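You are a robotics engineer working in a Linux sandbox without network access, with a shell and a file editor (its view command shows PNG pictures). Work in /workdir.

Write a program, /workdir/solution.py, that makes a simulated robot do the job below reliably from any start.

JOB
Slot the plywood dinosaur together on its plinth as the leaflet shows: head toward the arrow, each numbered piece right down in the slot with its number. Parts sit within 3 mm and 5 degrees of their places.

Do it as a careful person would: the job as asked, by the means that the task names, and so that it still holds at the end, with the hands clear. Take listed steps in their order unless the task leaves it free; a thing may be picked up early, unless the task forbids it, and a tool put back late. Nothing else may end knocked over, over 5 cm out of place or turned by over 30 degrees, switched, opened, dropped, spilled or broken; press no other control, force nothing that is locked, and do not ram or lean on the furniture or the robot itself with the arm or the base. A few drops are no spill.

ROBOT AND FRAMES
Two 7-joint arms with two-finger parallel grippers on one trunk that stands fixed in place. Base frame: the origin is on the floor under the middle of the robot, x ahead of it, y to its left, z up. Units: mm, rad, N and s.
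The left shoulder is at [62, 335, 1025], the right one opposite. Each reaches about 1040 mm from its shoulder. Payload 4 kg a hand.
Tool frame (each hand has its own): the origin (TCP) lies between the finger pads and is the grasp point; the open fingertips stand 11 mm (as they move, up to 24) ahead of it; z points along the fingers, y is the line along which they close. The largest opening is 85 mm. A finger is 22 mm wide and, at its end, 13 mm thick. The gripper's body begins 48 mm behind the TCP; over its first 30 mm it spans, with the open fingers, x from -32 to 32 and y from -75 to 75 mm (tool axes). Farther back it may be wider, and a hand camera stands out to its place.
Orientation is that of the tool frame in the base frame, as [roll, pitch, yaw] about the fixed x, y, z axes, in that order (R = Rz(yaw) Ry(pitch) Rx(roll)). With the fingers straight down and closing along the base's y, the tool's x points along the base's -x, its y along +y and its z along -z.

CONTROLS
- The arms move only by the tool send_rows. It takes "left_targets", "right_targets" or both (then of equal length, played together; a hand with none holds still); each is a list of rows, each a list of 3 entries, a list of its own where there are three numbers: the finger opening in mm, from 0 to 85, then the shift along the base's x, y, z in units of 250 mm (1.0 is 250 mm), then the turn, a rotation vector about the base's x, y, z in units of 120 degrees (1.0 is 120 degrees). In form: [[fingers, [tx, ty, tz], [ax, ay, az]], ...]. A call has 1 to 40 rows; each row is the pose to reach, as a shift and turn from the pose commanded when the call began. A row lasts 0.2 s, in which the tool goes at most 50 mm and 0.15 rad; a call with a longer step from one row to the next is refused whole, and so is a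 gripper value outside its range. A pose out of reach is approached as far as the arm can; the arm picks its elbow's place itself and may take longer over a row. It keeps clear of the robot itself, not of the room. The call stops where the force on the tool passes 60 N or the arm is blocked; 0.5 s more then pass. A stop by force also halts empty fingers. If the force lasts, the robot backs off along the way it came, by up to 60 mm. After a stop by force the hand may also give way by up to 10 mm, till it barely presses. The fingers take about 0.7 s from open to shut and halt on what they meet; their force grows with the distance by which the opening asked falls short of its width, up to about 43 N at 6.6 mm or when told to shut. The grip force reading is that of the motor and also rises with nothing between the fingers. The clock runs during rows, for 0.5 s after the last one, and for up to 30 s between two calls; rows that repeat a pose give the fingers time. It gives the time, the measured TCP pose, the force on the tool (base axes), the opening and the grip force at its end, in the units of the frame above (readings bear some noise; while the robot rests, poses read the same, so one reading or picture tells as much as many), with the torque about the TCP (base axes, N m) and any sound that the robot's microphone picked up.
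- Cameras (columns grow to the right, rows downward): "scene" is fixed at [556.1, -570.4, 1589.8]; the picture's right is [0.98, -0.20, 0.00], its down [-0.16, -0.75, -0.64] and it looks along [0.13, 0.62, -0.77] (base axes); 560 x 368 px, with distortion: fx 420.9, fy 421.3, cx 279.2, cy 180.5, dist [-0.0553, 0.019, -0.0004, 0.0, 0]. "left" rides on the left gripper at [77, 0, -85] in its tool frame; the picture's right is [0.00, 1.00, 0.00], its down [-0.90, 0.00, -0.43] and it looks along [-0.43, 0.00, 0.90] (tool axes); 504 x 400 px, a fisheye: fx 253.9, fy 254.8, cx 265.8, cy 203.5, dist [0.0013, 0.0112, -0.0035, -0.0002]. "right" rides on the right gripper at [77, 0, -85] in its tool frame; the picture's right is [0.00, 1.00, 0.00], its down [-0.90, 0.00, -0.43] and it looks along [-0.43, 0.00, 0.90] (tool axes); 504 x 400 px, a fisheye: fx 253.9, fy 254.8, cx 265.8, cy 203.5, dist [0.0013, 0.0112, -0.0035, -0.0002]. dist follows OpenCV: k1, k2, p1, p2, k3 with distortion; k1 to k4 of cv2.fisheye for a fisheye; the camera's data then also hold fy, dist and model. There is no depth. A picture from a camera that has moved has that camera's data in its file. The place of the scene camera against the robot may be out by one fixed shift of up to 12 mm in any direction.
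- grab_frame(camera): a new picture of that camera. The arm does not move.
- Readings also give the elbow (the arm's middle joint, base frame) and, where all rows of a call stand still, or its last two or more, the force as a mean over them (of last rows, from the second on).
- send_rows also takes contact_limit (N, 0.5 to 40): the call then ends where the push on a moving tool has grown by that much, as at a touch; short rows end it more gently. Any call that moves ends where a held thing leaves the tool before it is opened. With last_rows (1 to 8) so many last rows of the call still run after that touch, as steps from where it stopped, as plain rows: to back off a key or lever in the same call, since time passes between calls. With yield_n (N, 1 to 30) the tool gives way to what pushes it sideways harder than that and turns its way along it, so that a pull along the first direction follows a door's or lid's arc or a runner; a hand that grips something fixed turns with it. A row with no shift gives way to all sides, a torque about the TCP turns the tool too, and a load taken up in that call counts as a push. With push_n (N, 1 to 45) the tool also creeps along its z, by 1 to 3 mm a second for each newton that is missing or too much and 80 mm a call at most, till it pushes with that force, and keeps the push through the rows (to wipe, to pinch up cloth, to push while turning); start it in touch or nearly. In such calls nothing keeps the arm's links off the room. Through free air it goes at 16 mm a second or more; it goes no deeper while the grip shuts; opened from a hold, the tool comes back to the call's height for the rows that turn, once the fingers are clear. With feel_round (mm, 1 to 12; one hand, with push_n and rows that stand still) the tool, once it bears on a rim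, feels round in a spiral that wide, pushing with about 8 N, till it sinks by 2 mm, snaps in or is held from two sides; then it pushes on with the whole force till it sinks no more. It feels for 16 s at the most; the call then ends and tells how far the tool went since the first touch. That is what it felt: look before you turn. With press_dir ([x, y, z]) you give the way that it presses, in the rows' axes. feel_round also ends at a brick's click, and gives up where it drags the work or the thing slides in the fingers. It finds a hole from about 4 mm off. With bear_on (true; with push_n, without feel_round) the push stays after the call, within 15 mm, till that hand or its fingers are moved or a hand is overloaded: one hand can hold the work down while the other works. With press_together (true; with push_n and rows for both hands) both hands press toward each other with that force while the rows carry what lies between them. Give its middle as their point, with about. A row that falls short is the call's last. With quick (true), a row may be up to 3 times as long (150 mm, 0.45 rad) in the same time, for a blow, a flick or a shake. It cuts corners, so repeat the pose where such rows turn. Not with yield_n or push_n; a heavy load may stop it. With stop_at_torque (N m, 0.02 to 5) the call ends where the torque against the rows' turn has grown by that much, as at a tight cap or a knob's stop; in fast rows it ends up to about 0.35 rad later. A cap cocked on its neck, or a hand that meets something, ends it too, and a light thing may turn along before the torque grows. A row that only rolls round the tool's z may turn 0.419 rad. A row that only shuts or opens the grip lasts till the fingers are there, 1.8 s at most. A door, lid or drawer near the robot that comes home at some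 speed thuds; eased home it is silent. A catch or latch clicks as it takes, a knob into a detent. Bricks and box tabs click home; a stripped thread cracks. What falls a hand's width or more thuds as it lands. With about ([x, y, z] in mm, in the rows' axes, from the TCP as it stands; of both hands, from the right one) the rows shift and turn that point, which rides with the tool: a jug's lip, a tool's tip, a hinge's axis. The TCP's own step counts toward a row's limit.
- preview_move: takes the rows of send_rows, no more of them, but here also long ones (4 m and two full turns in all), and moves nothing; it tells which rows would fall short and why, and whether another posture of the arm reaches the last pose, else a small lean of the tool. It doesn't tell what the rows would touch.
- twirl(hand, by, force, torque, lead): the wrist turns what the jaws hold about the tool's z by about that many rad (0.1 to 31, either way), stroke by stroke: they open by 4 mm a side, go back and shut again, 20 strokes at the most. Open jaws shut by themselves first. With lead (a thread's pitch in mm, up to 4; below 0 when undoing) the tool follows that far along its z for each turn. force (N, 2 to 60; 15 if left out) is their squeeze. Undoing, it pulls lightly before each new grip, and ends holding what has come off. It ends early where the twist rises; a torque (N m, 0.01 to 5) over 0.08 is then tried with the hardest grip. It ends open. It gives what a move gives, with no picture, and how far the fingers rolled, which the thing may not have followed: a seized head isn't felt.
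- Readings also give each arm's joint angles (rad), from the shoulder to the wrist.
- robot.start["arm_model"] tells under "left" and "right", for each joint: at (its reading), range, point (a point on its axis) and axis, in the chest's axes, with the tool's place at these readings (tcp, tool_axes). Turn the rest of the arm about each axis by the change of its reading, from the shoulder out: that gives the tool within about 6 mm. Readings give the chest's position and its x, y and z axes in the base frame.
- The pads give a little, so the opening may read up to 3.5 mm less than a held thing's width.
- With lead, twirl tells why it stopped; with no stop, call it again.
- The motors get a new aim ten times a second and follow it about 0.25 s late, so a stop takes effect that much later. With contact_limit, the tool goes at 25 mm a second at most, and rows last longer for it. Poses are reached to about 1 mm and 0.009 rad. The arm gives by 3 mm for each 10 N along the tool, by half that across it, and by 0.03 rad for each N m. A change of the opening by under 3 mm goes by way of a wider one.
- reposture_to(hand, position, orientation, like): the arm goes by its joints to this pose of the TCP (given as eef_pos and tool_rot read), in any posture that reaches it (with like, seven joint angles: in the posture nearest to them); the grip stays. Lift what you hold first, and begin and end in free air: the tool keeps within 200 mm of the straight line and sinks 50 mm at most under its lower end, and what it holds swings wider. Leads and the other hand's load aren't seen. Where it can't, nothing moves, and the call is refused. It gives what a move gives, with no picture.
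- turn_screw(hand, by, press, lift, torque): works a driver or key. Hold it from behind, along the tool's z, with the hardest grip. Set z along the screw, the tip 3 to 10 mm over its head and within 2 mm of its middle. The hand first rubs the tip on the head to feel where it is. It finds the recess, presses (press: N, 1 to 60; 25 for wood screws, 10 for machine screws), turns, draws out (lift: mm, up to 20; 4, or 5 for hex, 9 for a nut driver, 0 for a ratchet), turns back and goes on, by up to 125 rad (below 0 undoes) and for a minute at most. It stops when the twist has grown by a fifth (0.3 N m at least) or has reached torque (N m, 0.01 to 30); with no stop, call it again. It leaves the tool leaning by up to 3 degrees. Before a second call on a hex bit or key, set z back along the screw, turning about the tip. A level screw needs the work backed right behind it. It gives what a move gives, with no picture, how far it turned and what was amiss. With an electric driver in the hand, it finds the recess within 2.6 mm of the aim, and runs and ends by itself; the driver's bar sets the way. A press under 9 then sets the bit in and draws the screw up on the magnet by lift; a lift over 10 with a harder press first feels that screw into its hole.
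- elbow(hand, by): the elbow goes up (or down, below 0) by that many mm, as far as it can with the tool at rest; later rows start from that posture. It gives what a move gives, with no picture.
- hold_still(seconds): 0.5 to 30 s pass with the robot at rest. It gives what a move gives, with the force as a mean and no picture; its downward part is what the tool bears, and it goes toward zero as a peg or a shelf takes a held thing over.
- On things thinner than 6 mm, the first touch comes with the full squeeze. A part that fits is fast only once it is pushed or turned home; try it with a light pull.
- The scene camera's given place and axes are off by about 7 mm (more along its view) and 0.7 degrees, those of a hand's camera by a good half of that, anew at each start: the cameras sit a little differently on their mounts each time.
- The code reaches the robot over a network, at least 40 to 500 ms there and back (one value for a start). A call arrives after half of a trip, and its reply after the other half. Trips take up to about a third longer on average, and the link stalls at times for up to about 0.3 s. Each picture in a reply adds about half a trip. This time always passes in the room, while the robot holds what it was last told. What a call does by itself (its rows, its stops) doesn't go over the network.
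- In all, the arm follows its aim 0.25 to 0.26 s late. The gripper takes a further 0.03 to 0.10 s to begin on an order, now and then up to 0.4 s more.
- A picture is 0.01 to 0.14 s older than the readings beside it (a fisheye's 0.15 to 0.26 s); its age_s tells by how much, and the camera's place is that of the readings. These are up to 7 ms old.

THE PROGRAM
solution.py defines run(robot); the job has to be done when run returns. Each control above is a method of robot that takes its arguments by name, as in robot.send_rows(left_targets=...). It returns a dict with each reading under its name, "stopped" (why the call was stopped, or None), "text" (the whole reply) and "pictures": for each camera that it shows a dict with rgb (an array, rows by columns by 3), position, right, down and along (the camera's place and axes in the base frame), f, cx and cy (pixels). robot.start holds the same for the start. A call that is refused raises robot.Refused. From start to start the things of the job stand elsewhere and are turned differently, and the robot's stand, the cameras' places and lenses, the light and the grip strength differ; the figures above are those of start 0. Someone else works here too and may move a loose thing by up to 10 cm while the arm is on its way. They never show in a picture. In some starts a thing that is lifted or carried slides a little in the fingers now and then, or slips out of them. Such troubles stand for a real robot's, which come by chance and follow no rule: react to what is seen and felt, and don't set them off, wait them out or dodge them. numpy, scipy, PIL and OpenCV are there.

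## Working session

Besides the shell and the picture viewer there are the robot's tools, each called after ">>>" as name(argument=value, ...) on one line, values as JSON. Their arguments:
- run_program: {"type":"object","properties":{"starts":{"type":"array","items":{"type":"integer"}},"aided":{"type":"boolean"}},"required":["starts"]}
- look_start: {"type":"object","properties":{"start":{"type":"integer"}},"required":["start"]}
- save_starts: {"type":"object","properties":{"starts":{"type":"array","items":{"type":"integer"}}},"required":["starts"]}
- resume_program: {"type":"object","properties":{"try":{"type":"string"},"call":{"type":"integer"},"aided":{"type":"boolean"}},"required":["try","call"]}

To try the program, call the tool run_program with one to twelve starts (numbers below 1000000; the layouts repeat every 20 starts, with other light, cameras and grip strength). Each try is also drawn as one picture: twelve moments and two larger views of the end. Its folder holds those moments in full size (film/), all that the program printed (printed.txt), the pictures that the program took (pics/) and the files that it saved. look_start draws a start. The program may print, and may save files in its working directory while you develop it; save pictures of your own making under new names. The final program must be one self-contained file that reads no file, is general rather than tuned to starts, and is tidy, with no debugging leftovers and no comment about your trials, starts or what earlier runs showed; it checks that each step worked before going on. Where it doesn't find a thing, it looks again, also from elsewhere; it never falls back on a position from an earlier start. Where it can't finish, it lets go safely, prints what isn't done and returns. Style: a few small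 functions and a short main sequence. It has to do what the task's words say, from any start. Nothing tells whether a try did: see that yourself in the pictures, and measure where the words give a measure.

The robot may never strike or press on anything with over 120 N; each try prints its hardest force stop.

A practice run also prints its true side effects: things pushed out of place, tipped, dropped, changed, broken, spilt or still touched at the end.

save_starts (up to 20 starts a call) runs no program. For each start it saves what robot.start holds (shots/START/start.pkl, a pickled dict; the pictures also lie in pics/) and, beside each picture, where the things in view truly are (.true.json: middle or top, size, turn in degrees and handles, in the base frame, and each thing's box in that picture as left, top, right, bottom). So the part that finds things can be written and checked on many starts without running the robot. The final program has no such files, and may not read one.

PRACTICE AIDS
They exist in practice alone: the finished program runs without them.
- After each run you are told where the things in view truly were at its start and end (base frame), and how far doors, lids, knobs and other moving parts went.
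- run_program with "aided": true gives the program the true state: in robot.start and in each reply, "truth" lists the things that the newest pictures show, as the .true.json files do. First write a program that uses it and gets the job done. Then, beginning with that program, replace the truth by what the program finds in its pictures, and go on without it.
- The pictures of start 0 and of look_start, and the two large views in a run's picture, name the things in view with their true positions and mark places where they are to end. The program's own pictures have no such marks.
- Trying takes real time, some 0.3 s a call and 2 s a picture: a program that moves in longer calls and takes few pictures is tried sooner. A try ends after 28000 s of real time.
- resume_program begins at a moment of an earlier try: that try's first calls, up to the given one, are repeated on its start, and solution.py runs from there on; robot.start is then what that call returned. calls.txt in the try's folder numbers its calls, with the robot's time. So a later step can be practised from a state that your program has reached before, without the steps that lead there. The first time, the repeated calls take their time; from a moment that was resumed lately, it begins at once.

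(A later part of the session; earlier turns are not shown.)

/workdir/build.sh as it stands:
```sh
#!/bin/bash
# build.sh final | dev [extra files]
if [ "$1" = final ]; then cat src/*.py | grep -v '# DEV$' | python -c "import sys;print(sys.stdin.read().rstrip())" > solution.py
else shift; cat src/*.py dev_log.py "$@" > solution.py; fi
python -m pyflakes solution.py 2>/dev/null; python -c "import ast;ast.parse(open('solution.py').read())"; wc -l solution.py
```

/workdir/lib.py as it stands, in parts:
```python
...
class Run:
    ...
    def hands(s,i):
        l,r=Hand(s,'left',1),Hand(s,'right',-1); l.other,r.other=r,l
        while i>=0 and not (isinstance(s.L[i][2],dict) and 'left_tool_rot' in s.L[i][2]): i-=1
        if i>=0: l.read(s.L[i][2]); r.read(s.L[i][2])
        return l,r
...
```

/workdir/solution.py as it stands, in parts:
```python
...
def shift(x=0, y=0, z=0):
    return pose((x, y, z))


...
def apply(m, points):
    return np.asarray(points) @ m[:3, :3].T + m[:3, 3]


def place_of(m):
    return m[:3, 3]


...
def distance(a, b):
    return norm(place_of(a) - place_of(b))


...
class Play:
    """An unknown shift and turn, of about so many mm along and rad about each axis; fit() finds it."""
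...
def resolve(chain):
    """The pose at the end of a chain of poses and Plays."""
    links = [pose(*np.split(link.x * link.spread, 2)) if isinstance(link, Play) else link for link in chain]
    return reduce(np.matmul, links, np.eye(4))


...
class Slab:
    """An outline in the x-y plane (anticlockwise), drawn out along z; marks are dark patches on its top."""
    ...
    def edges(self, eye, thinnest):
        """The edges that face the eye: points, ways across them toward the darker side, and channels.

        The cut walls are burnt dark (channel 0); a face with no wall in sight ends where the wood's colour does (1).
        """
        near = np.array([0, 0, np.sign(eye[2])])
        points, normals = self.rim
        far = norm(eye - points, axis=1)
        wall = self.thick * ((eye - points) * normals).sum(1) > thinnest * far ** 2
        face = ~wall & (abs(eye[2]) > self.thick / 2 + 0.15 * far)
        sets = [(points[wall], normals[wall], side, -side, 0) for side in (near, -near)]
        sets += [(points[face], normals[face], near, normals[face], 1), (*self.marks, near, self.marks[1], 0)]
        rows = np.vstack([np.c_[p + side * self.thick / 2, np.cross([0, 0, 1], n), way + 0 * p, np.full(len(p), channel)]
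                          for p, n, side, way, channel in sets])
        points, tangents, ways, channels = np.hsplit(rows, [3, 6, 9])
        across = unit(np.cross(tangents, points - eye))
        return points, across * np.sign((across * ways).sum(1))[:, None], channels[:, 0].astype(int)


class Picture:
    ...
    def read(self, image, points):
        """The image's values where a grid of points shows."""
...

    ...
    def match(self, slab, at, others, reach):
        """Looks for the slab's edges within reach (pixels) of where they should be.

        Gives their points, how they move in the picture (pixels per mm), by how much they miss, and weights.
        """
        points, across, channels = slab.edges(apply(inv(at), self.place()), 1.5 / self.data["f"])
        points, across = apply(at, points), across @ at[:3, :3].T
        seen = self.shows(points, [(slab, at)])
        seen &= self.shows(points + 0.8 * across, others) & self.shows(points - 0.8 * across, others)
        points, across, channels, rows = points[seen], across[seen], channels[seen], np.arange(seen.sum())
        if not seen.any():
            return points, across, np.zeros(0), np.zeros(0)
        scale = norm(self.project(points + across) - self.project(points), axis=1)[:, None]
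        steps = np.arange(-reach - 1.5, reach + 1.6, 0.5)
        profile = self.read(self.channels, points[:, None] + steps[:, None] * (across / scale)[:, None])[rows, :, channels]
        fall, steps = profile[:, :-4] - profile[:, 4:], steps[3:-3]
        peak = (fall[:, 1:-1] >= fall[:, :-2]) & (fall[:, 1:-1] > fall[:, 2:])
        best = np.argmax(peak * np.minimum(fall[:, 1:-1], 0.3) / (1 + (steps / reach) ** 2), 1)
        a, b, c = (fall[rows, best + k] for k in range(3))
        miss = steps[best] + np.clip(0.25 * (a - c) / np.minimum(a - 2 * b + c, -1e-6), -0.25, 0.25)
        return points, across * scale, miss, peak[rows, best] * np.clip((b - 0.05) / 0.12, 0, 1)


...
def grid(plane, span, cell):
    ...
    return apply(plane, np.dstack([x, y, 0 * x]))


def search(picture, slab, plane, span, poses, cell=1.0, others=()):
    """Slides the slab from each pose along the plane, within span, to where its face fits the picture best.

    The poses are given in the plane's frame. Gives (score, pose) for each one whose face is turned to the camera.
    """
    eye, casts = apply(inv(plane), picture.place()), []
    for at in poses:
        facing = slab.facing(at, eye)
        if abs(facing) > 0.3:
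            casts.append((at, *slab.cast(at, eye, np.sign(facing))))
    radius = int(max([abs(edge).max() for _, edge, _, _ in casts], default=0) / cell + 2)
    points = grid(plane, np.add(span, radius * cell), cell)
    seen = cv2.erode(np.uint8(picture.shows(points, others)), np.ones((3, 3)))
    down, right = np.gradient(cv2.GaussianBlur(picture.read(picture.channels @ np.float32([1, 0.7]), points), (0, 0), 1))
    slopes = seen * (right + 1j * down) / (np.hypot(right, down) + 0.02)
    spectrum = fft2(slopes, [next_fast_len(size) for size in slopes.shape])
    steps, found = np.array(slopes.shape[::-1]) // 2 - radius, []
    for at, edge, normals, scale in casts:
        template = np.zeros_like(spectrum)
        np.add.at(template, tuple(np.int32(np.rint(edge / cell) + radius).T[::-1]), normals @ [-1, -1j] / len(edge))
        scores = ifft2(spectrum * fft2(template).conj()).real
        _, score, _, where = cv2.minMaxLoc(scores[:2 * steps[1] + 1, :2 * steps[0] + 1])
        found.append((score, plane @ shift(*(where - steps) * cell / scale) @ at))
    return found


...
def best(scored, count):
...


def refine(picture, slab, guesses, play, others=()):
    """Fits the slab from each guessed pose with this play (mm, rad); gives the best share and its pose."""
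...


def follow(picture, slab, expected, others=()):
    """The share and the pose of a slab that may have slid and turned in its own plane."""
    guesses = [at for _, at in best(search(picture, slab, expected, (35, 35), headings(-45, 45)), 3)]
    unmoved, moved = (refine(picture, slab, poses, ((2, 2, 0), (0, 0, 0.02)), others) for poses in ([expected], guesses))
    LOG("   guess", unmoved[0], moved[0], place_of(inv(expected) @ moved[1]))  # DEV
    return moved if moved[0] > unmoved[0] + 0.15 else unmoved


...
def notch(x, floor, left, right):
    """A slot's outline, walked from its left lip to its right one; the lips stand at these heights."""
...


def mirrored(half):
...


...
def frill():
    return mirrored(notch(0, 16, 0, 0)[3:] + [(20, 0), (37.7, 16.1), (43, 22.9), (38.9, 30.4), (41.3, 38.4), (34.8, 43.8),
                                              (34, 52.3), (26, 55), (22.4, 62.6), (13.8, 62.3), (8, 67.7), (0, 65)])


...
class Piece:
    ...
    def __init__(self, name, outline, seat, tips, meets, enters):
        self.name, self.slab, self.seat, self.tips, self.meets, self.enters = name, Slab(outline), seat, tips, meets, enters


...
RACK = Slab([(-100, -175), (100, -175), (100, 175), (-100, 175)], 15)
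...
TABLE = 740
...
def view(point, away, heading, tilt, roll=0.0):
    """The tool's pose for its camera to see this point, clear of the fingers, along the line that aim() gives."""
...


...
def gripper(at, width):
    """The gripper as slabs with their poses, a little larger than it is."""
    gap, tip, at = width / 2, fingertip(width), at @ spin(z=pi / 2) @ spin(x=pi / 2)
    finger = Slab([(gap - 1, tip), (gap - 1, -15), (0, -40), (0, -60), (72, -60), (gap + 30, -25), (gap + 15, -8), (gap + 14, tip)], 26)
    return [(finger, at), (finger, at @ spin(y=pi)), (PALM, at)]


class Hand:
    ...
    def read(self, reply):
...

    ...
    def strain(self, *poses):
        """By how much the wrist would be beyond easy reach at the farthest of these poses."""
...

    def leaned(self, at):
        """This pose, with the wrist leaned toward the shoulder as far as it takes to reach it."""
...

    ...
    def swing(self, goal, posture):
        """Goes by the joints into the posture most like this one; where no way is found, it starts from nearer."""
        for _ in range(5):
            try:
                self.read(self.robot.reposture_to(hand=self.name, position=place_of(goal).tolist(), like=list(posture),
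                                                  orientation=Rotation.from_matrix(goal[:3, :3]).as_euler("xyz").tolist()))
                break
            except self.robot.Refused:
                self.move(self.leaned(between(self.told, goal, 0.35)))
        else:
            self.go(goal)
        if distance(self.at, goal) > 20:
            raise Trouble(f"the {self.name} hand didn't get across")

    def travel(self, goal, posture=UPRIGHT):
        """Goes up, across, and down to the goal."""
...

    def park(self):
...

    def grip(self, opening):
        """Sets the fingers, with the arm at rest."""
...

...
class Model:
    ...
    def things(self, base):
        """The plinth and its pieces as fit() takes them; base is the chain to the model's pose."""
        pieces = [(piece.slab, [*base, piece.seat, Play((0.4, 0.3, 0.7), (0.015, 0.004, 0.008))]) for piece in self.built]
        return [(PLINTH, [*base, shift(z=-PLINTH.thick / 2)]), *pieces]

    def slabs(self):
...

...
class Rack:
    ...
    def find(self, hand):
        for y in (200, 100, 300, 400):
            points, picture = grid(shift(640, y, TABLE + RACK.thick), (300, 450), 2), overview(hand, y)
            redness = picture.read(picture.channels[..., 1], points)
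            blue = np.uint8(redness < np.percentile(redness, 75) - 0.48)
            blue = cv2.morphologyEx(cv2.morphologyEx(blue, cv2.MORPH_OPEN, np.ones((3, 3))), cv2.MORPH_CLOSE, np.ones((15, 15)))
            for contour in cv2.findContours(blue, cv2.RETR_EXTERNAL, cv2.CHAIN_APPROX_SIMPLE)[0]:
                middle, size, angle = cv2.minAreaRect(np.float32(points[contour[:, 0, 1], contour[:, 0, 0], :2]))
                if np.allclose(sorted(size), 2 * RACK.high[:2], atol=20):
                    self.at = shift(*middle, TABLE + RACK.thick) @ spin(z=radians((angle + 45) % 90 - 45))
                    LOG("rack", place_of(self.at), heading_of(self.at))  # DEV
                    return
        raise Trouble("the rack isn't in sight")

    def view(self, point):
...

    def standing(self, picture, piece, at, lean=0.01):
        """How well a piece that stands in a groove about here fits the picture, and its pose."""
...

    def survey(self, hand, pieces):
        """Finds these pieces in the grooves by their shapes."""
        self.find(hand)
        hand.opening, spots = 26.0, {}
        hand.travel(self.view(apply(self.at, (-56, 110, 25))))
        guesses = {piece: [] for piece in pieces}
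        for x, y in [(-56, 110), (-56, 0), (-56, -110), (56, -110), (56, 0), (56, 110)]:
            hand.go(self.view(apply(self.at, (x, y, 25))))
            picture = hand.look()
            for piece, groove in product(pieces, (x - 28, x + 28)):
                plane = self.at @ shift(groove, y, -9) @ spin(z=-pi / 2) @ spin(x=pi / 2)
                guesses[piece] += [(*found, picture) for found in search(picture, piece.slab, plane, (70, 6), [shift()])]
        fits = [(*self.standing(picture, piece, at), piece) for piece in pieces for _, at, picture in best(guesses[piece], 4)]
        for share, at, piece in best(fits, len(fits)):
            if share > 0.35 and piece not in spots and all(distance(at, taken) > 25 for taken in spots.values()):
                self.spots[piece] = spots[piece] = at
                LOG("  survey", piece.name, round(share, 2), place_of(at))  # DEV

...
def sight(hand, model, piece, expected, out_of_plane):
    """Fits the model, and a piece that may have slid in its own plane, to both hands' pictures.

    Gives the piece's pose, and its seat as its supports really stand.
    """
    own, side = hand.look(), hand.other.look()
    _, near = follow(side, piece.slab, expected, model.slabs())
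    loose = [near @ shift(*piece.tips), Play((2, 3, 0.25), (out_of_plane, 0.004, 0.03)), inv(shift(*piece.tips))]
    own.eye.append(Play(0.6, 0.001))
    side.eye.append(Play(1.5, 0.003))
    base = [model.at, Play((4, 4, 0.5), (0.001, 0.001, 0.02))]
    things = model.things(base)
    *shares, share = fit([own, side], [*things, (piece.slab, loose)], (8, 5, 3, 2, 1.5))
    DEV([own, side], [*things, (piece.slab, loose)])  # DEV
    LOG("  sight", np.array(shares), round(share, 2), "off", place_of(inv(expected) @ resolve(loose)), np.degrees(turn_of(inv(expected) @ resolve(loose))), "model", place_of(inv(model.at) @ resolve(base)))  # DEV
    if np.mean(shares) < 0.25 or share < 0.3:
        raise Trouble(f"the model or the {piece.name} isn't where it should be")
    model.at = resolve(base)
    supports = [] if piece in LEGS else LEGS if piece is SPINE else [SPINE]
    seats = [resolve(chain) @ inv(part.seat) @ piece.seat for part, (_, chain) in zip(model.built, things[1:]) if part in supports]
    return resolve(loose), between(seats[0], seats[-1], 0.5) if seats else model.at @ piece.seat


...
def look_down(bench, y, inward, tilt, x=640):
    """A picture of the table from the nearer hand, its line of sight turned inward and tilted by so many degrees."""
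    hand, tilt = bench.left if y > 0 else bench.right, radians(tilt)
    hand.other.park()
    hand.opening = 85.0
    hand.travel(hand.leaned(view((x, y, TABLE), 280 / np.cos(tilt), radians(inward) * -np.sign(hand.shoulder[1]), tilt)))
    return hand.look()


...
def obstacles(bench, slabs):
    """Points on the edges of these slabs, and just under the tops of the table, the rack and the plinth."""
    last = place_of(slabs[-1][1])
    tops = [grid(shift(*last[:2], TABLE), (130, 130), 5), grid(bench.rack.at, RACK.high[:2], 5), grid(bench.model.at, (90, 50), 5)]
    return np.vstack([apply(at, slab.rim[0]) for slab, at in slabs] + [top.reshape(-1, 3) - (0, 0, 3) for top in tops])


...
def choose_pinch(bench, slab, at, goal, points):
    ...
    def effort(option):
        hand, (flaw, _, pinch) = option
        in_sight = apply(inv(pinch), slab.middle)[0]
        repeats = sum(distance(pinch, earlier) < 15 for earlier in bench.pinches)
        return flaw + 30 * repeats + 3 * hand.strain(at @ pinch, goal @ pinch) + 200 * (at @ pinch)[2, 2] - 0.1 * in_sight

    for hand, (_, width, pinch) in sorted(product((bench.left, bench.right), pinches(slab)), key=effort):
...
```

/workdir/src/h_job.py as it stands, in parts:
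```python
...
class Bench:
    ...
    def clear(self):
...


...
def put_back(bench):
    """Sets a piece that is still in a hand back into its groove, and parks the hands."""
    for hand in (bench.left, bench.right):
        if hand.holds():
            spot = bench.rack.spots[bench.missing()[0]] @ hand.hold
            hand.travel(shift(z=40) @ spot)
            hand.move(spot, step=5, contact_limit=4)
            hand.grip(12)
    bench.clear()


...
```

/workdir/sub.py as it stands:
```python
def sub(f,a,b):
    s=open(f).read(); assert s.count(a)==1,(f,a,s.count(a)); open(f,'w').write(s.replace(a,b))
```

```bash
cd /workdir; cat > e5.py <<'E'
from sub import sub
sub('src/h_job.py','''    """Sets a piece that is still in a hand back into its groove, and parks the hands."""
    for hand''','''    """Parks the hands, and sets a piece that is still in one of them back into its groove."""
    bench.clear()
    for hand''')
sub('src/h_job.py','''            hand.grip(12)
    bench.clear()
''','''            hand.grip(12)
            hand.park()
''')
E
python e5.py; ./build.sh final; awk 'length>120 {print FILENAME": "FNR": "length}' solution.py; grep -n -i -E "LOG|DEV|TRUE\(|SNAP" solution.py; python -m pyflakes solution.py; which pyflakes flake8 pycodestyle black ruff
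```

```text
1105 solution.py
solution.py: 149: 121
solution.py: 205: 123
solution.py: 268: 121
solution.py: 298: 121
solution.py: 334: 122
solution.py: 368: 124
solution.py: 430: 136
solution.py: 494: 123
solution.py: 543: 122
solution.py: 647: 128
solution.py: 674: 121
solution.py: 675: 126
solution.py: 757: 131
solution.py: 836: 121
solution.py: 863: 131
solution.py: 896: 122
647:            blue = cv2.morphologyEx(cv2.morphologyEx(blue, cv2.MORPH_OPEN, np.ones((3, 3))), cv2.MORPH_CLOSE, np.ones((15, 15)))
python3.13: No module named pyflakes
which: no pyflakes in (/usr/local/sbin:/usr/local/bin:/usr/sbin:/usr/bin:/sbin:/bin)
which: no flake8 in (/usr/local/sbin:/usr/local/bin:/usr/sbin:/usr/bin:/sbin:/bin)
which: no pycodestyle in (/usr/local/sbin:/usr/local/bin:/usr/sbin:/usr/bin:/sbin:/bin)
which: no black in (/usr/local/sbin:/usr/local/bin:/usr/sbin:/usr/bin:/sbin:/bin)
which: no ruff in (/usr/local/sbin:/usr/local/bin:/usr/sbin:/usr/bin:/sbin:/bin)
```

```bash
cd /workdir; cat > e5.py <<'E'
from sub import sub
B,C,D,E_,F,G,H=['src/'+n+'.py' for n in 'b_vision c_kit d_hands e_setup f_piece g_fallen h_job'.split()]
sub(B,'''        rows = np.vstack([np.c_[p + side * self.thick / 2, np.cross([0, 0, 1], n), way + 0 * p, np.full(len(p), channel)]
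                          for p, n, side, way, channel in sets])''','''        rows = np.vstack([np.c_[p + side * self.thick / 2, np.cross([0, 0, 1], n), way + 0 * p, [channel] * len(p)]
                          for p, n, side, way, channel in sets])''')
sub(B,'''        profile = self.read(self.channels, points[:, None] + steps[:, None] * (across / scale)[:, None])[rows, :, channels]
''','''        lines = points[:, None] + steps[:, None] * (across / scale)[:, None]
        profile = self.read(self.channels, lines)[rows, :, channels]
''')
sub(B,'''    down, right = np.gradient(cv2.GaussianBlur(picture.read(picture.channels @ np.float32([1, 0.7]), points), (0, 0), 1))
''','''    woodiness = picture.read(picture.channels @ np.float32([1, 0.7]), points)
    down, right = np.gradient(cv2.GaussianBlur(woodiness, (0, 0), 1))
''')
sub(B,'''    unmoved, moved = (refine(picture, slab, poses, ((2, 2, 0), (0, 0, 0.02)), others) for poses in ([expected], guesses))
''','''    play = (2, 2, 0), (0, 0, 0.02)
    unmoved, moved = (refine(picture, slab, poses, play, others) for poses in ([expected], guesses))
''')
sub(C,'''    return mirrored(notch(0, 16, 0, 0)[3:] + [(20, 0), (37.7, 16.1), (43, 22.9), (38.9, 30.4), (41.3, 38.4), (34.8, 43.8),
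                                              (34, 52.3), (26, 55), (22.4, 62.6), (13.8, 62.3), (8, 67.7), (0, 65)])
''','''    edge = [(20, 0), (37.7, 16.1), (43, 22.9), (38.9, 30.4), (41.3, 38.4), (34.8, 43.8),
            (34, 52.3), (26, 55), (22.4, 62.6), (13.8, 62.3), (8, 67.7), (0, 65)]
    return mirrored(notch(0, 16, 0, 0)[3:] + edge)
''')
sub(C,'''        self.name, self.slab, self.seat, self.tips, self.meets, self.enters = name, Slab(outline), seat, tips, meets, enters
''','''        self.name, self.slab, self.seat = name, Slab(outline), seat
        self.tips, self.meets, self.enters = tips, meets, enters
''')
sub(D,'''    finger = Slab([(gap - 1, tip), (gap - 1, -15), (0, -40), (0, -60), (72, -60), (gap + 30, -25), (gap + 15, -8), (gap + 14, tip)], 26)
''','''    finger = Slab([(gap - 1, tip), (gap - 1, -15), (0, -40), (0, -60),
                   (72, -60), (gap + 30, -25), (gap + 15, -8), (gap + 14, tip)], 26)
''')
sub(D,'''                self.read(self.robot.reposture_to(hand=self.name, position=place_of(goal).tolist(), like=list(posture),
                                                  orientation=Rotation.from_matrix(goal[:3, :3]).as_euler("xyz").tolist()))
''','''                self.read(self.robot.reposture_to(hand=self.name, position=place_of(goal).tolist(),
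                                                  orientation=angles.tolist(), like=list(posture)))
''')
sub(D,'''it starts from nearer."""
''','''it starts from nearer."""
        angles = Rotation.from_matrix(goal[:3, :3]).as_euler("xyz")
''')
sub(E_,'''        pieces = [(piece.slab, [*base, piece.seat, Play((0.4, 0.3, 0.7), (0.015, 0.004, 0.008))]) for piece in self.built]
''','''        play = (0.4, 0.3, 0.7), (0.015, 0.004, 0.008)
        pieces = [(piece.slab, [*base, piece.seat, Play(*play)]) for piece in self.built]
''')
sub(E_,'''            blue = cv2.morphologyEx(cv2.morphologyEx(blue, cv2.MORPH_OPEN, np.ones((3, 3))), cv2.MORPH_CLOSE, np.ones((15, 15)))
''','''            blue = cv2.morphologyEx(blue, cv2.MORPH_OPEN, np.ones((3, 3)))
            blue = cv2.morphologyEx(blue, cv2.MORPH_CLOSE, np.ones((15, 15)))
''')
sub(E_,'''                guesses[piece] += [(*found, picture) for found in search(picture, piece.slab, plane, (70, 6), [shift()])]
        fits = [(*self.standing(picture, piece, at), piece) for piece in pieces for _, at, picture in best(guesses[piece], 4)]
''','''                guesses[piece] += [(*hit, picture) for hit in search(picture, piece.slab, plane, (70, 6), [shift()])]
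        fits = [(*self.standing(picture, piece, at), piece)
                for piece in pieces for _, at, picture in best(guesses[piece], 4)]
''')
sub(F,'''    seats = [resolve(chain) @ inv(part.seat) @ piece.seat for part, (_, chain) in zip(model.built, things[1:]) if part in supports]
''','''    seats = [resolve(chain) @ inv(part.seat) @ piece.seat
             for part, (_, chain) in zip(model.built, things[1:]) if part in supports]
''')
sub(G,'''    hand.travel(hand.leaned(view((x, y, TABLE), 280 / np.cos(tilt), radians(inward) * -np.sign(hand.shoulder[1]), tilt)))
''','''    heading = -np.sign(hand.shoulder[1]) * radians(inward)
    hand.travel(hand.leaned(view((x, y, TABLE), 280 / np.cos(tilt), heading, tilt)))
''')
sub(G,'''    last = place_of(slabs[-1][1])
    tops = [grid(shift(*last[:2], TABLE), (130, 130), 5), grid(bench.rack.at, RACK.high[:2], 5), grid(bench.model.at, (90, 50), 5)]
    return np.vstack([apply(at, slab.rim[0]) for slab, at in slabs] + [top.reshape(-1, 3) - (0, 0, 3) for top in tops])
''','''    table = shift(*place_of(slabs[-1][1])[:2], TABLE)
    tops = [grid(table, (130, 130), 5), grid(bench.rack.at, RACK.high[:2], 5), grid(bench.model.at, (90, 50), 5)]
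    return np.vstack([apply(at, slab.rim[0]) for slab, at in slabs] + [top.reshape(-1, 3) - (0, 0, 3) for top in tops])
''')
sub(G,'''        in_sight = apply(inv(pinch), slab.middle)[0]
        repeats = sum(distance(pinch, earlier) < 15 for earlier in bench.pinches)
        return flaw + 30 * repeats + 3 * hand.strain(at @ pinch, goal @ pinch) + 200 * (at @ pinch)[2, 2] - 0.1 * in_sight
''','''        in_sight, steep = apply(inv(pinch), slab.middle)[0], -(at @ pinch)[2, 2]
        repeats = sum(distance(pinch, earlier) < 15 for earlier in bench.pinches)
        return flaw + 30 * repeats + 3 * hand.strain(at @ pinch, goal @ pinch) - 200 * steep - 0.1 * in_sight
''')
E
python e5.py; ./build.sh final; awk 'length>120 {print FILENAME": "FNR": "length}' solution.py; python - <<'E'
import ast,re,collections,builtins
src=open('/workdir/solution.py').read(); t=ast.parse(src)
names=collections.Counter([n.id for n in ast.walk(t) if isinstance(n,ast.Name) and isinstance(n.ctx,ast.Load)]+[n.attr for n in ast.walk(t) if isinstance(n,ast.Attribute) and isinstance(n.ctx,ast.Load)])
for n in ast.walk(t):
    if isinstance(n,(ast.FunctionDef,ast.ClassDef)) and not names[n.name] and not n.name.startswith('__'): print('unused def',n.name)
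    if isinstance(n,ast.Name) and isinstance(n.ctx,ast.Store) and not names[n.id] and n.id!='_': print('unused',n.id,n.lineno)
    if isinstance(n,ast.alias) and not names[(n.asname or n.name)]: print('unused import',n.name)
    if isinstance(n,ast.FunctionDef):
        loc={x.id for x in ast.walk(n) if isinstance(x,ast.Name) and isinstance(x.ctx,ast.Load)}
        for a in n.args.args:
            if a.arg not in loc and a.arg!='self': print('unused arg',n.name,a.arg)
        for x in ast.walk(n):
            if isinstance(x,ast.Name) and isinstance(x.ctx,ast.Store) and x.id not in loc and x.id!='_': print('unused local',n.name,x.id)
defined={n.id for n in ast.walk(t) if isinstance(n,ast.Name) and isinstance(n.ctx,ast.Store)}|{n.name for n in ast.walk(t) if isinstance(n,(ast.FunctionDef,ast.ClassDef,ast.ExceptHandler))}|{n.arg for n in ast.walk(t) if isinstance(n,ast.arg)}|{(n.asname or n.name) for n in ast.walk(t) if isinstance(n,ast.alias)}|set(dir(builtins))
print('undefined',{n.id for n in ast.walk(t) if isinstance(n,ast.Name)}-defined)
E
cp solution.py old/final_v7.py; cp -r src old/src_v7
```

```text
1117 solution.py
unused def run
undefined set()
```

>>> run_program(starts=[200,201,202,203,204,205,206,207,208,209])

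```text
start 200: the program ran to its end; ended at 1134 s after 535 calls; force stops 0; side effects: none; picture: runs/030_start200/film.png
truly, at the start (base frame, mm): model plinth middle [697.0, -93.0, 749.0], turned 154.0 degrees; fore leg piece middle [755.0, 179.0, 790.0], turned -90.0 degrees; hind leg piece middle [755.0, 67.0, 790.0], turned -90.0 degrees; dinosaur spine middle [643.0, 175.0, 772.0], turned -90.0 degrees; horn piece middle [699.0, 146.0, 779.0], turned -90.0 degrees; neck frill middle [755.0, 293.0, 780.0], turned -90.0 degrees; shoulder rib middle [587.0, 59.0, 776.0], turned -90.0 degrees; chest rib middle [699.0, 297.0, 781.0], turned -90.0 degrees; belly rib middle [699.0, 61.0, 785.0], turned -90.0 degrees; flank rib middle [587.0, 297.0, 778.0], turned -90.0 degrees; loin rib middle [587.0, 205.0, 773.0], turned -90.0 degrees; large tail bone middle [699.0, 207.0, 769.0], turned -90.0 degrees; small tail bone middle [587.0, 133.0, 767.0], turned -90.0 degrees; green plug middle [562.0, 466.0, 746.0], turned 180.0 degrees; blue plug middle [605.0, 488.0, 746.0], turned 180.0 degrees; red plug middle [648.0, 502.0, 746.0], turned 180.0 degrees
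truly, at the end (base frame, mm): model plinth middle [624.0, -105.0, 749.0], turned -136.0 degrees; fore leg piece middle [669.0, -61.0, 789.0], turned -46.0 degrees; hind leg piece middle [579.0, -148.0, 789.0], turned -46.0 degrees; dinosaur spine middle [623.0, -105.0, 824.0], turned -136.0 degrees; horn piece middle [702.0, -29.0, 846.0], turned -46.0 degrees; neck frill middle [687.0, -44.0, 842.0], turned -46.0 degrees; shoulder rib middle [654.0, -75.0, 830.0], turned -46.0 degrees; chest rib middle [639.0, -90.0, 828.0], turned -46.0 degrees; belly rib middle [624.0, -105.0, 826.0], turned -46.0 degrees; flank rib middle [609.0, -119.0, 831.0], turned -46.0 degrees; loin rib middle [594.0, -134.0, 833.0], turned -46.0 degrees; large tail bone middle [562.0, -165.0, 826.0], turned -46.0 degrees; small tail bone middle [546.0, -181.0, 821.0], turned -46.0 degrees; green plug middle [562.0, 466.0, 746.0], turned 180.0 degrees; planet gear middle [596.0, -430.0, 747.0], turned -90.0 degrees; blue plug middle [605.0, 488.0, 746.0], turned 180.0 degrees
The dinosaur is complete.

start 201: the program ran to its end; ended at 961 s after 566 calls; force stops 0; side effects: none; picture: runs/030_start201/film.png
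truly, at the start (base frame, mm): model plinth middle [671.0, -275.0, 749.0], turned -45.0 degrees; fore leg piece middle [755.0, 79.0, 790.0], turned -90.0 degrees; hind leg piece middle [755.0, -33.0, 790.0], turned -90.0 degrees; dinosaur spine middle [643.0, 75.0, 772.0], turned -90.0 degrees; horn piece middle [699.0, 46.0, 779.0], turned -90.0 degrees; neck frill middle [755.0, 193.0, 780.0], turned -90.0 degrees; shoulder rib middle [587.0, -41.0, 776.0], turned -90.0 degrees; chest rib middle [699.0, 197.0, 781.0], turned -90.0 degrees; belly rib middle [699.0, -39.0, 785.0], turned -90.0 degrees; flank rib middle [587.0, 197.0, 778.0], turned -90.0 degrees; loin rib middle [587.0, 105.0, 773.0], turned -90.0 degrees; large tail bone middle [699.0, 107.0, 769.0], turned -90.0 degrees; small tail bone middle [587.0, 33.0, 767.0], turned -90.0 degrees; green plug middle [562.0, 366.0, 746.0], turned 180.0 degrees; blue plug middle [605.0, 388.0, 746.0], turned 180.0 degrees; yellow plug middle [691.0, 356.0, 746.0], turned 180.0 degrees
truly, at the end (base frame, mm): model plinth middle [623.0, -204.0, 749.0], turned -131.0 degrees; fore leg piece middle [664.0, -156.0, 789.0], turned -41.0 degrees; hind leg piece middle [582.0, -251.0, 789.0], turned -41.0 degrees; dinosaur spine middle [623.0, -204.0, 824.0], turned -131.0 degrees; horn piece middle [695.0, -121.0, 846.0], turned -41.0 degrees; neck frill middle [680.0, -138.0, 842.0], turned -40.0 degrees; shoulder rib middle [651.0, -172.0, 830.0], turned -41.0 degrees; chest rib middle [637.0, -188.0, 828.0], turned -41.0 degrees; belly rib middle [624.0, -204.0, 826.0], turned -41.0 degrees; flank rib middle [610.0, -219.0, 831.0], turned -41.0 degrees; loin rib middle [596.0, -235.0, 833.0], turned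 -41.0 degrees; large tail bone middle [566.0, -269.0, 826.0], turned -42.0 degrees; small tail bone middle [552.0, -286.0, 821.0], turned -41.0 degrees; green plug middle [562.0, 366.0, 746.0], turned 180.0 degrees; blue plug middle [605.0, 388.0, 746.0], turned 180.0 degrees; red plug middle [648.0, 402.0, 746.0], turned 180.0 degrees
The dinosaur is complete.

start 202: the program ran to its end; ended at 987 s after 583 calls; force stops 0; side effects: none; picture: runs/030_start202/film.png
truly, at the start (base frame, mm): model plinth middle [706.0, -144.0, 749.0], turned 62.0 degrees; fore leg piece middle [755.0, 229.0, 790.0], turned -90.0 degrees; hind leg piece middle [755.0, 117.0, 790.0], turned -90.0 degrees; dinosaur spine middle [643.0, 225.0, 772.0], turned -90.0 degrees; horn piece middle [699.0, 196.0, 779.0], turned -90.0 degrees; neck frill middle [755.0, 343.0, 780.0], turned -90.0 degrees; shoulder rib middle [587.0, 109.0, 776.0], turned -90.0 degrees; chest rib middle [699.0, 347.0, 781.0], turned -90.0 degrees; belly rib middle [699.0, 111.0, 785.0], turned -90.0 degrees; flank rib middle [587.0, 347.0, 778.0], turned -90.0 degrees; loin rib middle [587.0, 255.0, 773.0], turned -90.0 degrees; large tail bone middle [699.0, 257.0, 769.0], turned -90.0 degrees; small tail bone middle [587.0, 183.0, 767.0], turned -90.0 degrees; planet gear middle [596.0, -380.0, 747.0], turned -90.0 degrees; planet gear middle [681.0, -385.0, 747.0], turned -83.0 degrees; green plug middle [562.0, 516.0, 746.0], turned 180.0 degrees
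truly, at the end (base frame, mm): model plinth middle [629.0, -60.0, 749.0], turned -134.0 degrees; fore leg piece middle [673.0, -14.0, 789.0], turned -44.0 degrees; hind leg piece middle [586.0, -106.0, 789.0], turned -44.0 degrees; dinosaur spine middle [629.0, -61.0, 824.0], turned -133.0 degrees; horn piece middle [704.0, 19.0, 846.0], turned -44.0 degrees; neck frill middle [690.0, 3.0, 842.0], turned -43.0 degrees; shoulder rib middle [658.0, -29.0, 830.0], turned -44.0 degrees; chest rib middle [644.0, -45.0, 828.0], turned -43.0 degrees; belly rib middle [630.0, -60.0, 826.0], turned -44.0 degrees; flank rib middle [615.0, -75.0, 831.0], turned -44.0 degrees; loin rib middle [601.0, -90.0, 833.0], turned -44.0 degrees; large tail bone middle [570.0, -123.0, 826.0], turned -43.0 degrees; small tail bone middle [555.0, -139.0, 821.0], turned -44.0 degrees; planet gear middle [596.0, -380.0, 747.0], turned -90.0 degrees; ring gear middle [611.0, -500.0, 747.0], turned -90.0 degrees; planet gear middle [681.0, -385.0, 747.0], turned -83.0 degrees
The dinosaur is complete.

start 203: the program ran to its end; ended at 942 s after 528 calls; force stops 0; side effects: none; picture: runs/030_start203/film.png
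truly, at the start (base frame, mm): model plinth middle [654.0, -310.0, 749.0], turned -23.0 degrees; fore leg piece middle [755.0, 129.0, 790.0], turned -90.0 degrees; hind leg piece middle [755.0, 17.0, 790.0], turned -90.0 degrees; dinosaur spine middle [643.0, 125.0, 772.0], turned -90.0 degrees; horn piece middle [699.0, 96.0, 779.0], turned -90.0 degrees; neck frill middle [755.0, 243.0, 780.0], turned -90.0 degrees; shoulder rib middle [587.0, 9.0, 776.0], turned -90.0 degrees; chest rib middle [699.0, 247.0, 781.0], turned -90.0 degrees; belly rib middle [699.0, 11.0, 785.0], turned -90.0 degrees; flank rib middle [587.0, 247.0, 778.0], turned -90.0 degrees; loin rib middle [587.0, 155.0, 773.0], turned -90.0 degrees; large tail bone middle [699.0, 157.0, 769.0], turned -90.0 degrees; small tail bone middle [587.0, 83.0, 767.0], turned -90.0 degrees; green plug middle [562.0, 416.0, 746.0], turned 180.0 degrees; blue plug middle [605.0, 438.0, 746.0], turned 180.0 degrees; yellow plug middle [691.0, 406.0, 746.0], turned 180.0 degrees
truly, at the end (base frame, mm): model plinth middle [625.0, -160.0, 749.0], turned -130.0 degrees; fore leg piece middle [666.0, -112.0, 789.0], turned -40.0 degrees; hind leg piece middle [585.0, -208.0, 789.0], turned -40.0 degrees; dinosaur spine middle [625.0, -161.0, 824.0], turned -130.0 degrees; horn piece middle [695.0, -76.0, 846.0], turned -40.0 degrees; neck frill middle [681.0, -93.0, 842.0], turned -39.0 degrees; shoulder rib middle [652.0, -128.0, 830.0], turned -40.0 degrees; chest rib middle [639.0, -144.0, 828.0], turned -40.0 degrees; belly rib middle [625.0, -160.0, 826.0], turned -40.0 degrees; flank rib middle [612.0, -176.0, 831.0], turned -40.0 degrees; loin rib middle [598.0, -192.0, 833.0], turned -40.0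 degrees; large tail bone middle [569.0, -227.0, 826.0], turned -40.0 degrees; small tail bone middle [555.0, -243.0, 821.0], turned -40.0 degrees; planet gear middle [596.0, -480.0, 747.0], turned -90.0 degrees; planet gear middle [681.0, -485.0, 747.0], turned -83.0 degrees; ring gear middle [611.0, -600.0, 747.0], turned -90.0 degrees
The dinosaur is complete.

start 204: the program ran to its end; ended at 939 s after 507 calls; force stops 0; side effects: none; picture: runs/030_start204/film.png
truly, at the start (base frame, mm): model plinth middle [733.0, -311.0, 749.0], turned -168.0 degrees; fore leg piece middle [755.0, 79.0, 790.0], turned -90.0 degrees; hind leg piece middle [755.0, -33.0, 790.0], turned -90.0 degrees; dinosaur spine middle [643.0, 75.0, 772.0], turned -90.0 degrees; horn piece middle [699.0, 46.0, 779.0], turned -90.0 degrees; neck frill middle [755.0, 193.0, 780.0], turned -90.0 degrees; shoulder rib middle [587.0, -41.0, 776.0], turned -90.0 degrees; chest rib middle [699.0, 197.0, 781.0], turned -90.0 degrees; belly rib middle [699.0, -39.0, 785.0], turned -90.0 degrees; flank rib middle [587.0, 197.0, 778.0], turned -90.0 degrees; loin rib middle [587.0, 105.0, 773.0], turned -90.0 degrees; large tail bone middle [699.0, 107.0, 769.0], turned -90.0 degrees; small tail bone middle [587.0, 33.0, 767.0], turned -90.0 degrees; green plug middle [562.0, 366.0, 746.0], turned 180.0 degrees; blue plug middle [605.0, 388.0, 746.0], turned 180.0 degrees; yellow plug middle [691.0, 356.0, 746.0], turned 180.0 degrees
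truly, at the end (base frame, mm): model plinth middle [626.0, -213.0, 749.0], turned -133.0 degrees; fore leg piece middle [669.0, -167.0, 789.0], turned -44.0 degrees; hind leg piece middle [582.0, -259.0, 789.0], turned -43.0 degrees; dinosaur spine middle [625.0, -214.0, 824.0], turned -133.0 degrees; horn piece middle [701.0, -134.0, 846.0], turned -43.0 degrees; neck frill middle [685.0, -150.0, 842.0], turned -43.0 degrees; shoulder rib middle [655.0, -183.0, 830.0], turned -44.0 degrees; chest rib middle [640.0, -198.0, 828.0], turned -44.0 degrees; belly rib middle [626.0, -213.0, 826.0], turned -44.0 degrees; flank rib middle [611.0, -228.0, 831.0], turned -44.0 degrees; loin rib middle [597.0, -244.0, 833.0], turned -43.0 degrees; large tail bone middle [566.0, -276.0, 826.0], turned -44.0 degrees; small tail bone middle [550.0, -292.0, 821.0], turned -44.0 degrees; green plug middle [562.0, 366.0, 746.0], turned 180.0 degrees; blue plug middle [605.0, 388.0, 746.0], turned 180.0 degrees; red plug middle [648.0, 402.0, 746.0], turned 180.0 degrees
The dinosaur is complete.

start 205: the program ran to its end; ended at 1331 s after 674 calls; force stops 0; side effects: none; picture: runs/030_start205/film.png
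truly, at the start (base frame, mm): model plinth middle [750.0, -268.0, 749.0], turned 44.0 degrees; fore leg piece middle [755.0, 129.0, 790.0], turned -90.0 degrees; hind leg piece middle [755.0, 17.0, 790.0], turned -90.0 degrees; dinosaur spine middle [643.0, 125.0, 772.0], turned -90.0 degrees; horn piece middle [699.0, 96.0, 779.0], turned -90.0 degrees; neck frill middle [755.0, 243.0, 780.0], turned -90.0 degrees; shoulder rib middle [587.0, 9.0, 776.0], turned -90.0 degrees; chest rib middle [699.0, 247.0, 781.0], turned -90.0 degrees; belly rib middle [699.0, 11.0, 785.0], turned -90.0 degrees; flank rib middle [587.0, 247.0, 778.0], turned -90.0 degrees; loin rib middle [587.0, 155.0, 773.0], turned -90.0 degrees; large tail bone middle [699.0, 157.0, 769.0], turned -90.0 degrees; small tail bone middle [587.0, 83.0, 767.0], turned -90.0 degrees; planet gear middle [596.0, -480.0, 747.0], turned -90.0 degrees; planet gear middle [681.0, -485.0, 747.0], turned -83.0 degrees; green plug middle [562.0, 416.0, 746.0], turned 180.0 degrees
truly, at the end (base frame, mm): model plinth middle [629.0, -156.0, 749.0], turned -136.0 degrees; fore leg piece middle [675.0, -113.0, 789.0], turned -46.0 degrees; hind leg piece middle [583.0, -200.0, 789.0], turned -46.0 degrees; dinosaur spine middle [628.0, -157.0, 824.0], turned -136.0 degrees; horn piece middle [694.0, 96.0, 779.0], turned -90.0 degrees; neck frill middle [755.0, 243.0, 780.0], turned -90.0 degrees; shoulder rib middle [659.0, -127.0, 830.0], turned -46.0 degrees; chest rib middle [644.0, -142.0, 828.0], turned -47.0 degrees; belly rib middle [629.0, -156.0, 826.0], turned -46.0 degrees; flank rib middle [614.0, -171.0, 831.0], turned -47.0 degrees; loin rib middle [599.0, -185.0, 833.0], turned -46.0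 degrees; large tail bone middle [704.0, 121.0, 770.0], turned -157.0 degrees; small tail bone middle [587.0, 83.0, 767.0], turned -90.0 degrees; green plug middle [562.0, 416.0, 746.0], turned 180.0 degrees; blue plug middle [605.0, 438.0, 746.0], turned 180.0 degrees; planet gear middle [596.0, -480.0, 747.0], turned -90.0 degrees
Trouble: the left hand was stopped on its way.
Trouble: the fallen piece lies where the fingers can't get hold of it.
Trouble: the fallen piece lies where the fingers can't get hold of it.
Trouble: the fallen piece lies where the fingers can't get hold of it.
Trouble: the fallen piece lies where the fingers can't get hold of it.
Trouble: the fallen piece lies where the fingers can't get hold of it.
Giving up: the same step went wrong six times.
Not in place: large tail bone (8), small tail bone (9), frill (2), horns (1).

start 206: the program ran to its end; ended at 961 s after 531 calls; force stops 0; side effects: none; picture: runs/030_start206/film.png
truly, at the start (base frame, mm): model plinth middle [645.0, -292.0, 749.0], turned -27.0 degrees; fore leg piece middle [755.0, 129.0, 790.0], turned -90.0 degrees; hind leg piece middle [755.0, 17.0, 790.0], turned -90.0 degrees; dinosaur spine middle [643.0, 125.0, 772.0], turned -90.0 degrees; horn piece middle [699.0, 96.0, 779.0], turned -90.0 degrees; neck frill middle [755.0, 243.0, 780.0], turned -90.0 degrees; shoulder rib middle [587.0, 9.0, 776.0], turned -90.0 degrees; chest rib middle [699.0, 247.0, 781.0], turned -90.0 degrees; belly rib middle [699.0, 11.0, 785.0], turned -90.0 degrees; flank rib middle [587.0, 247.0, 778.0], turned -90.0 degrees; loin rib middle [587.0, 155.0, 773.0], turned -90.0 degrees; large tail bone middle [699.0, 157.0, 769.0], turned -90.0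 degrees; small tail bone middle [587.0, 83.0, 767.0], turned -90.0 degrees; green plug middle [562.0, 416.0, 746.0], turned 180.0 degrees; blue plug middle [605.0, 438.0, 746.0], turned 180.0 degrees; planet gear middle [596.0, -480.0, 747.0], turned -90.0 degrees
truly, at the end (base frame, mm): model plinth middle [622.0, -160.0, 749.0], turned -130.0 degrees; fore leg piece middle [663.0, -112.0, 789.0], turned -40.0 degrees; hind leg piece middle [582.0, -209.0, 789.0], turned -40.0 degrees; dinosaur spine middle [622.0, -161.0, 824.0], turned -130.0 degrees; horn piece middle [693.0, -77.0, 846.0], turned -40.0 degrees; neck frill middle [679.0, -94.0, 842.0], turned -39.0 degrees; shoulder rib middle [650.0, -128.0, 830.0], turned -40.0 degrees; chest rib middle [636.0, -144.0, 828.0], turned -40.0 degrees; belly rib middle [623.0, -160.0, 826.0], turned -40.0 degrees; flank rib middle [609.0, -176.0, 831.0], turned -40.0 degrees; loin rib middle [596.0, -192.0, 833.0], turned -40.0 degrees; large tail bone middle [567.0, -227.0, 826.0], turned -41.0 degrees; small tail bone middle [552.0, -244.0, 821.0], turned -40.0 degrees; green plug middle [562.0, 416.0, 746.0], turned 180.0 degrees; blue plug middle [605.0, 438.0, 746.0], turned 180.0 degrees; planet gear middle [596.0, -480.0, 747.0], turned -90.0 degrees
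The dinosaur is complete.

start 207: the program ran to its end; ended at 909 s after 550 calls; force stops 0; side effects: none; picture: runs/030_start207/film.png
truly, at the start (base frame, mm): model plinth middle [649.0, -161.0, 749.0], turned -90.0 degrees; fore leg piece middle [755.0, 179.0, 790.0], turned -90.0 degrees; hind leg piece middle [755.0, 67.0, 790.0], turned -90.0 degrees; dinosaur spine middle [643.0, 175.0, 772.0], turned -90.0 degrees; horn piece middle [699.0, 146.0, 779.0], turned -90.0 degrees; neck frill middle [755.0, 293.0, 780.0], turned -90.0 degrees; shoulder rib middle [587.0, 59.0, 776.0], turned -90.0 degrees; chest rib middle [699.0, 297.0, 781.0], turned -90.0 degrees; belly rib middle [699.0, 61.0, 785.0], turned -90.0 degrees; flank rib middle [587.0, 297.0, 778.0], turned -90.0 degrees; loin rib middle [587.0, 205.0, 773.0], turned -90.0 degrees; large tail bone middle [699.0, 207.0, 769.0], turned -90.0 degrees; small tail bone middle [587.0, 133.0, 767.0], turned -90.0 degrees; green plug middle [562.0, 466.0, 746.0], turned 180.0 degrees; blue plug middle [605.0, 488.0, 746.0], turned 180.0 degrees; planet gear middle [596.0, -430.0, 747.0], turned -90.0 degrees
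truly, at the end (base frame, mm): model plinth middle [630.0, -105.0, 749.0], turned -132.0 degrees; fore leg piece middle [672.0, -58.0, 789.0], turned -42.0 degrees; hind leg piece middle [588.0, -152.0, 789.0], turned -42.0 degrees; dinosaur spine middle [630.0, -106.0, 824.0], turned -132.0 degrees; horn piece middle [703.0, -24.0, 846.0], turned -42.0 degrees; neck frill middle [688.0, -40.0, 842.0], turned -41.0 degrees; shoulder rib middle [658.0, -74.0, 830.0], turned -42.0 degrees; chest rib middle [644.0, -89.0, 828.0], turned -42.0 degrees; belly rib middle [630.0, -105.0, 826.0], turned -42.0 degrees; flank rib middle [616.0, -121.0, 831.0], turned -42.0 degrees; loin rib middle [602.0, -136.0, 833.0], turned -41.0 degrees; large tail bone middle [572.0, -170.0, 826.0], turned -42.0 degrees; small tail bone middle [557.0, -186.0, 821.0], turned -42.0 degrees; planet gear middle [596.0, -430.0, 747.0], turned -90.0 degrees; planet gear middle [681.0, -435.0, 747.0], turned -83.0 degrees; ring gear middle [611.0, -550.0, 747.0], turned -90.0 degrees
The dinosaur is complete.

start 208: the program ran to its end; ended at 2990 s after 752 calls; force stops 0; side effects: none; picture: runs/030_start208/film.png
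truly, at the start (base frame, mm): model plinth middle [689.0, -60.0, 749.0], turned 65.0 degrees; fore leg piece middle [755.0, 229.0, 790.0], turned -90.0 degrees; hind leg piece middle [755.0, 117.0, 790.0], turned -90.0 degrees; dinosaur spine middle [643.0, 225.0, 772.0], turned -90.0 degrees; horn piece middle [699.0, 196.0, 779.0], turned -90.0 degrees; neck frill middle [755.0, 343.0, 780.0], turned -90.0 degrees; shoulder rib middle [587.0, 109.0, 776.0], turned -90.0 degrees; chest rib middle [699.0, 347.0, 781.0], turned -90.0 degrees; belly rib middle [699.0, 111.0, 785.0], turned -90.0 degrees; flank rib middle [587.0, 347.0, 778.0], turned -90.0 degrees; loin rib middle [587.0, 255.0, 773.0], turned -90.0 degrees; large tail bone middle [699.0, 257.0, 769.0], turned -90.0 degrees; small tail bone middle [587.0, 183.0, 767.0], turned -90.0 degrees; green plug middle [562.0, 516.0, 746.0], turned 180.0 degrees; blue plug middle [605.0, 538.0, 746.0], turned 180.0 degrees; red plug middle [648.0, 552.0, 746.0], turned 180.0 degrees
truly, at the end (base frame, mm): model plinth middle [625.0, -56.0, 749.0], turned -134.0 degrees; fore leg piece middle [670.0, -12.0, 789.0], turned -44.0 degrees; hind leg piece middle [755.0, -49.0, 783.0], turned 85.0 degrees; dinosaur spine middle [643.0, 225.0, 772.0], turned -90.0 degrees; horn piece middle [699.0, 196.0, 779.0], turned -90.0 degrees; neck frill middle [755.0, 343.0, 780.0], turned -90.0 degrees; shoulder rib middle [587.0, 109.0, 776.0], turned -90.0 degrees; chest rib middle [699.0, 347.0, 781.0], turned -90.0 degrees; belly rib middle [699.0, 111.0, 785.0], turned -90.0 degrees; flank rib middle [587.0, 347.0, 778.0], turned -90.0 degrees; loin rib middle [587.0, 255.0, 773.0], turned -90.0 degrees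; large tail bone middle [699.0, 257.0, 769.0], turned -90.0 degrees; small tail bone middle [587.0, 183.0, 767.0], turned -90.0 degrees; planet gear middle [596.0, -380.0, 747.0], turned -90.0 degrees; green plug middle [562.0, 516.0, 746.0], turned 180.0 degrees; ring gear middle [611.0, -500.0, 747.0], turned -90.0 degrees
Trouble: the left hand was stopped on its way.
Trouble: the fallen piece lies where the fingers can't get hold of it.
Trouble: the fallen piece lies where the fingers can't get hold of it.
Trouble: the fallen piece lies where the fingers can't get hold of it.
Trouble: the fallen piece lies where the fingers can't get hold of it.
Trouble: the fallen piece lies where the fingers can't get hold of it.
Giving up: the same step went wrong six times.
Not in place: hind legs, spine, shoulder rib (3), chest rib (4), belly rib (5), flank rib (6), loin rib (7), large tail bone (8), small tail bone (9), frill (2), horns (1).

start 209: the program ran to its end; ended at 929 s after 545 calls; force stops 0; side effects: none; picture: runs/030_start209/film.png
truly, at the start (base frame, mm): model plinth middle [618.0, -131.0, 749.0], turned 105.0 degrees; fore leg piece middle [755.0, 229.0, 790.0], turned -90.0 degrees; hind leg piece middle [755.0, 117.0, 790.0], turned -90.0 degrees; dinosaur spine middle [643.0, 225.0, 772.0], turned -90.0 degrees; horn piece middle [699.0, 196.0, 779.0], turned -90.0 degrees; neck frill middle [755.0, 343.0, 780.0], turned -90.0 degrees; shoulder rib middle [587.0, 109.0, 776.0], turned -90.0 degrees; chest rib middle [699.0, 347.0, 781.0], turned -90.0 degrees; belly rib middle [699.0, 111.0, 785.0], turned -90.0 degrees; flank rib middle [587.0, 347.0, 778.0], turned -90.0 degrees; loin rib middle [587.0, 255.0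, 773.0], turned -90.0 degrees; large tail bone middle [699.0, 257.0, 769.0], turned -90.0 degrees; small tail bone middle [587.0, 183.0, 767.0], turned -90.0 degrees; planet gear middle [596.0, -380.0, 747.0], turned -90.0 degrees; planet gear middle [681.0, -385.0, 747.0], turned -83.0 degrees; green plug middle [562.0, 516.0, 746.0], turned 180.0 degrees
truly, at the end (base frame, mm): model plinth middle [617.0, -59.0, 749.0], turned -136.0 degrees; fore leg piece middle [663.0, -15.0, 789.0], turned -46.0 degrees; hind leg piece middle [572.0, -102.0, 789.0], turned -46.0 degrees; dinosaur spine middle [617.0, -59.0, 824.0], turned -136.0 degrees; horn piece middle [696.0, 16.0, 846.0], turned -46.0 degrees; neck frill middle [680.0, 2.0, 842.0], turned -46.0 degrees; shoulder rib middle [648.0, -30.0, 830.0], turned -46.0 degrees; chest rib middle [633.0, -44.0, 828.0], turned -46.0 degrees; belly rib middle [617.0, -59.0, 826.0], turned -46.0 degrees; flank rib middle [602.0, -73.0, 831.0], turned -47.0 degrees; loin rib middle [587.0, -87.0, 833.0], turned -46.0 degrees; large tail bone middle [554.0, -119.0, 826.0], turned -47.0 degrees; small tail bone middle [538.0, -134.0, 821.0], turned -47.0 degrees; planet gear middle [596.0, -380.0, 747.0], turned -90.0 degrees; ring gear middle [611.0, -500.0, 747.0], turned -90.0 degrees; blue plug middle [605.0, 538.0, 746.0], turned 180.0 degrees
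The dinosaur is complete.
```

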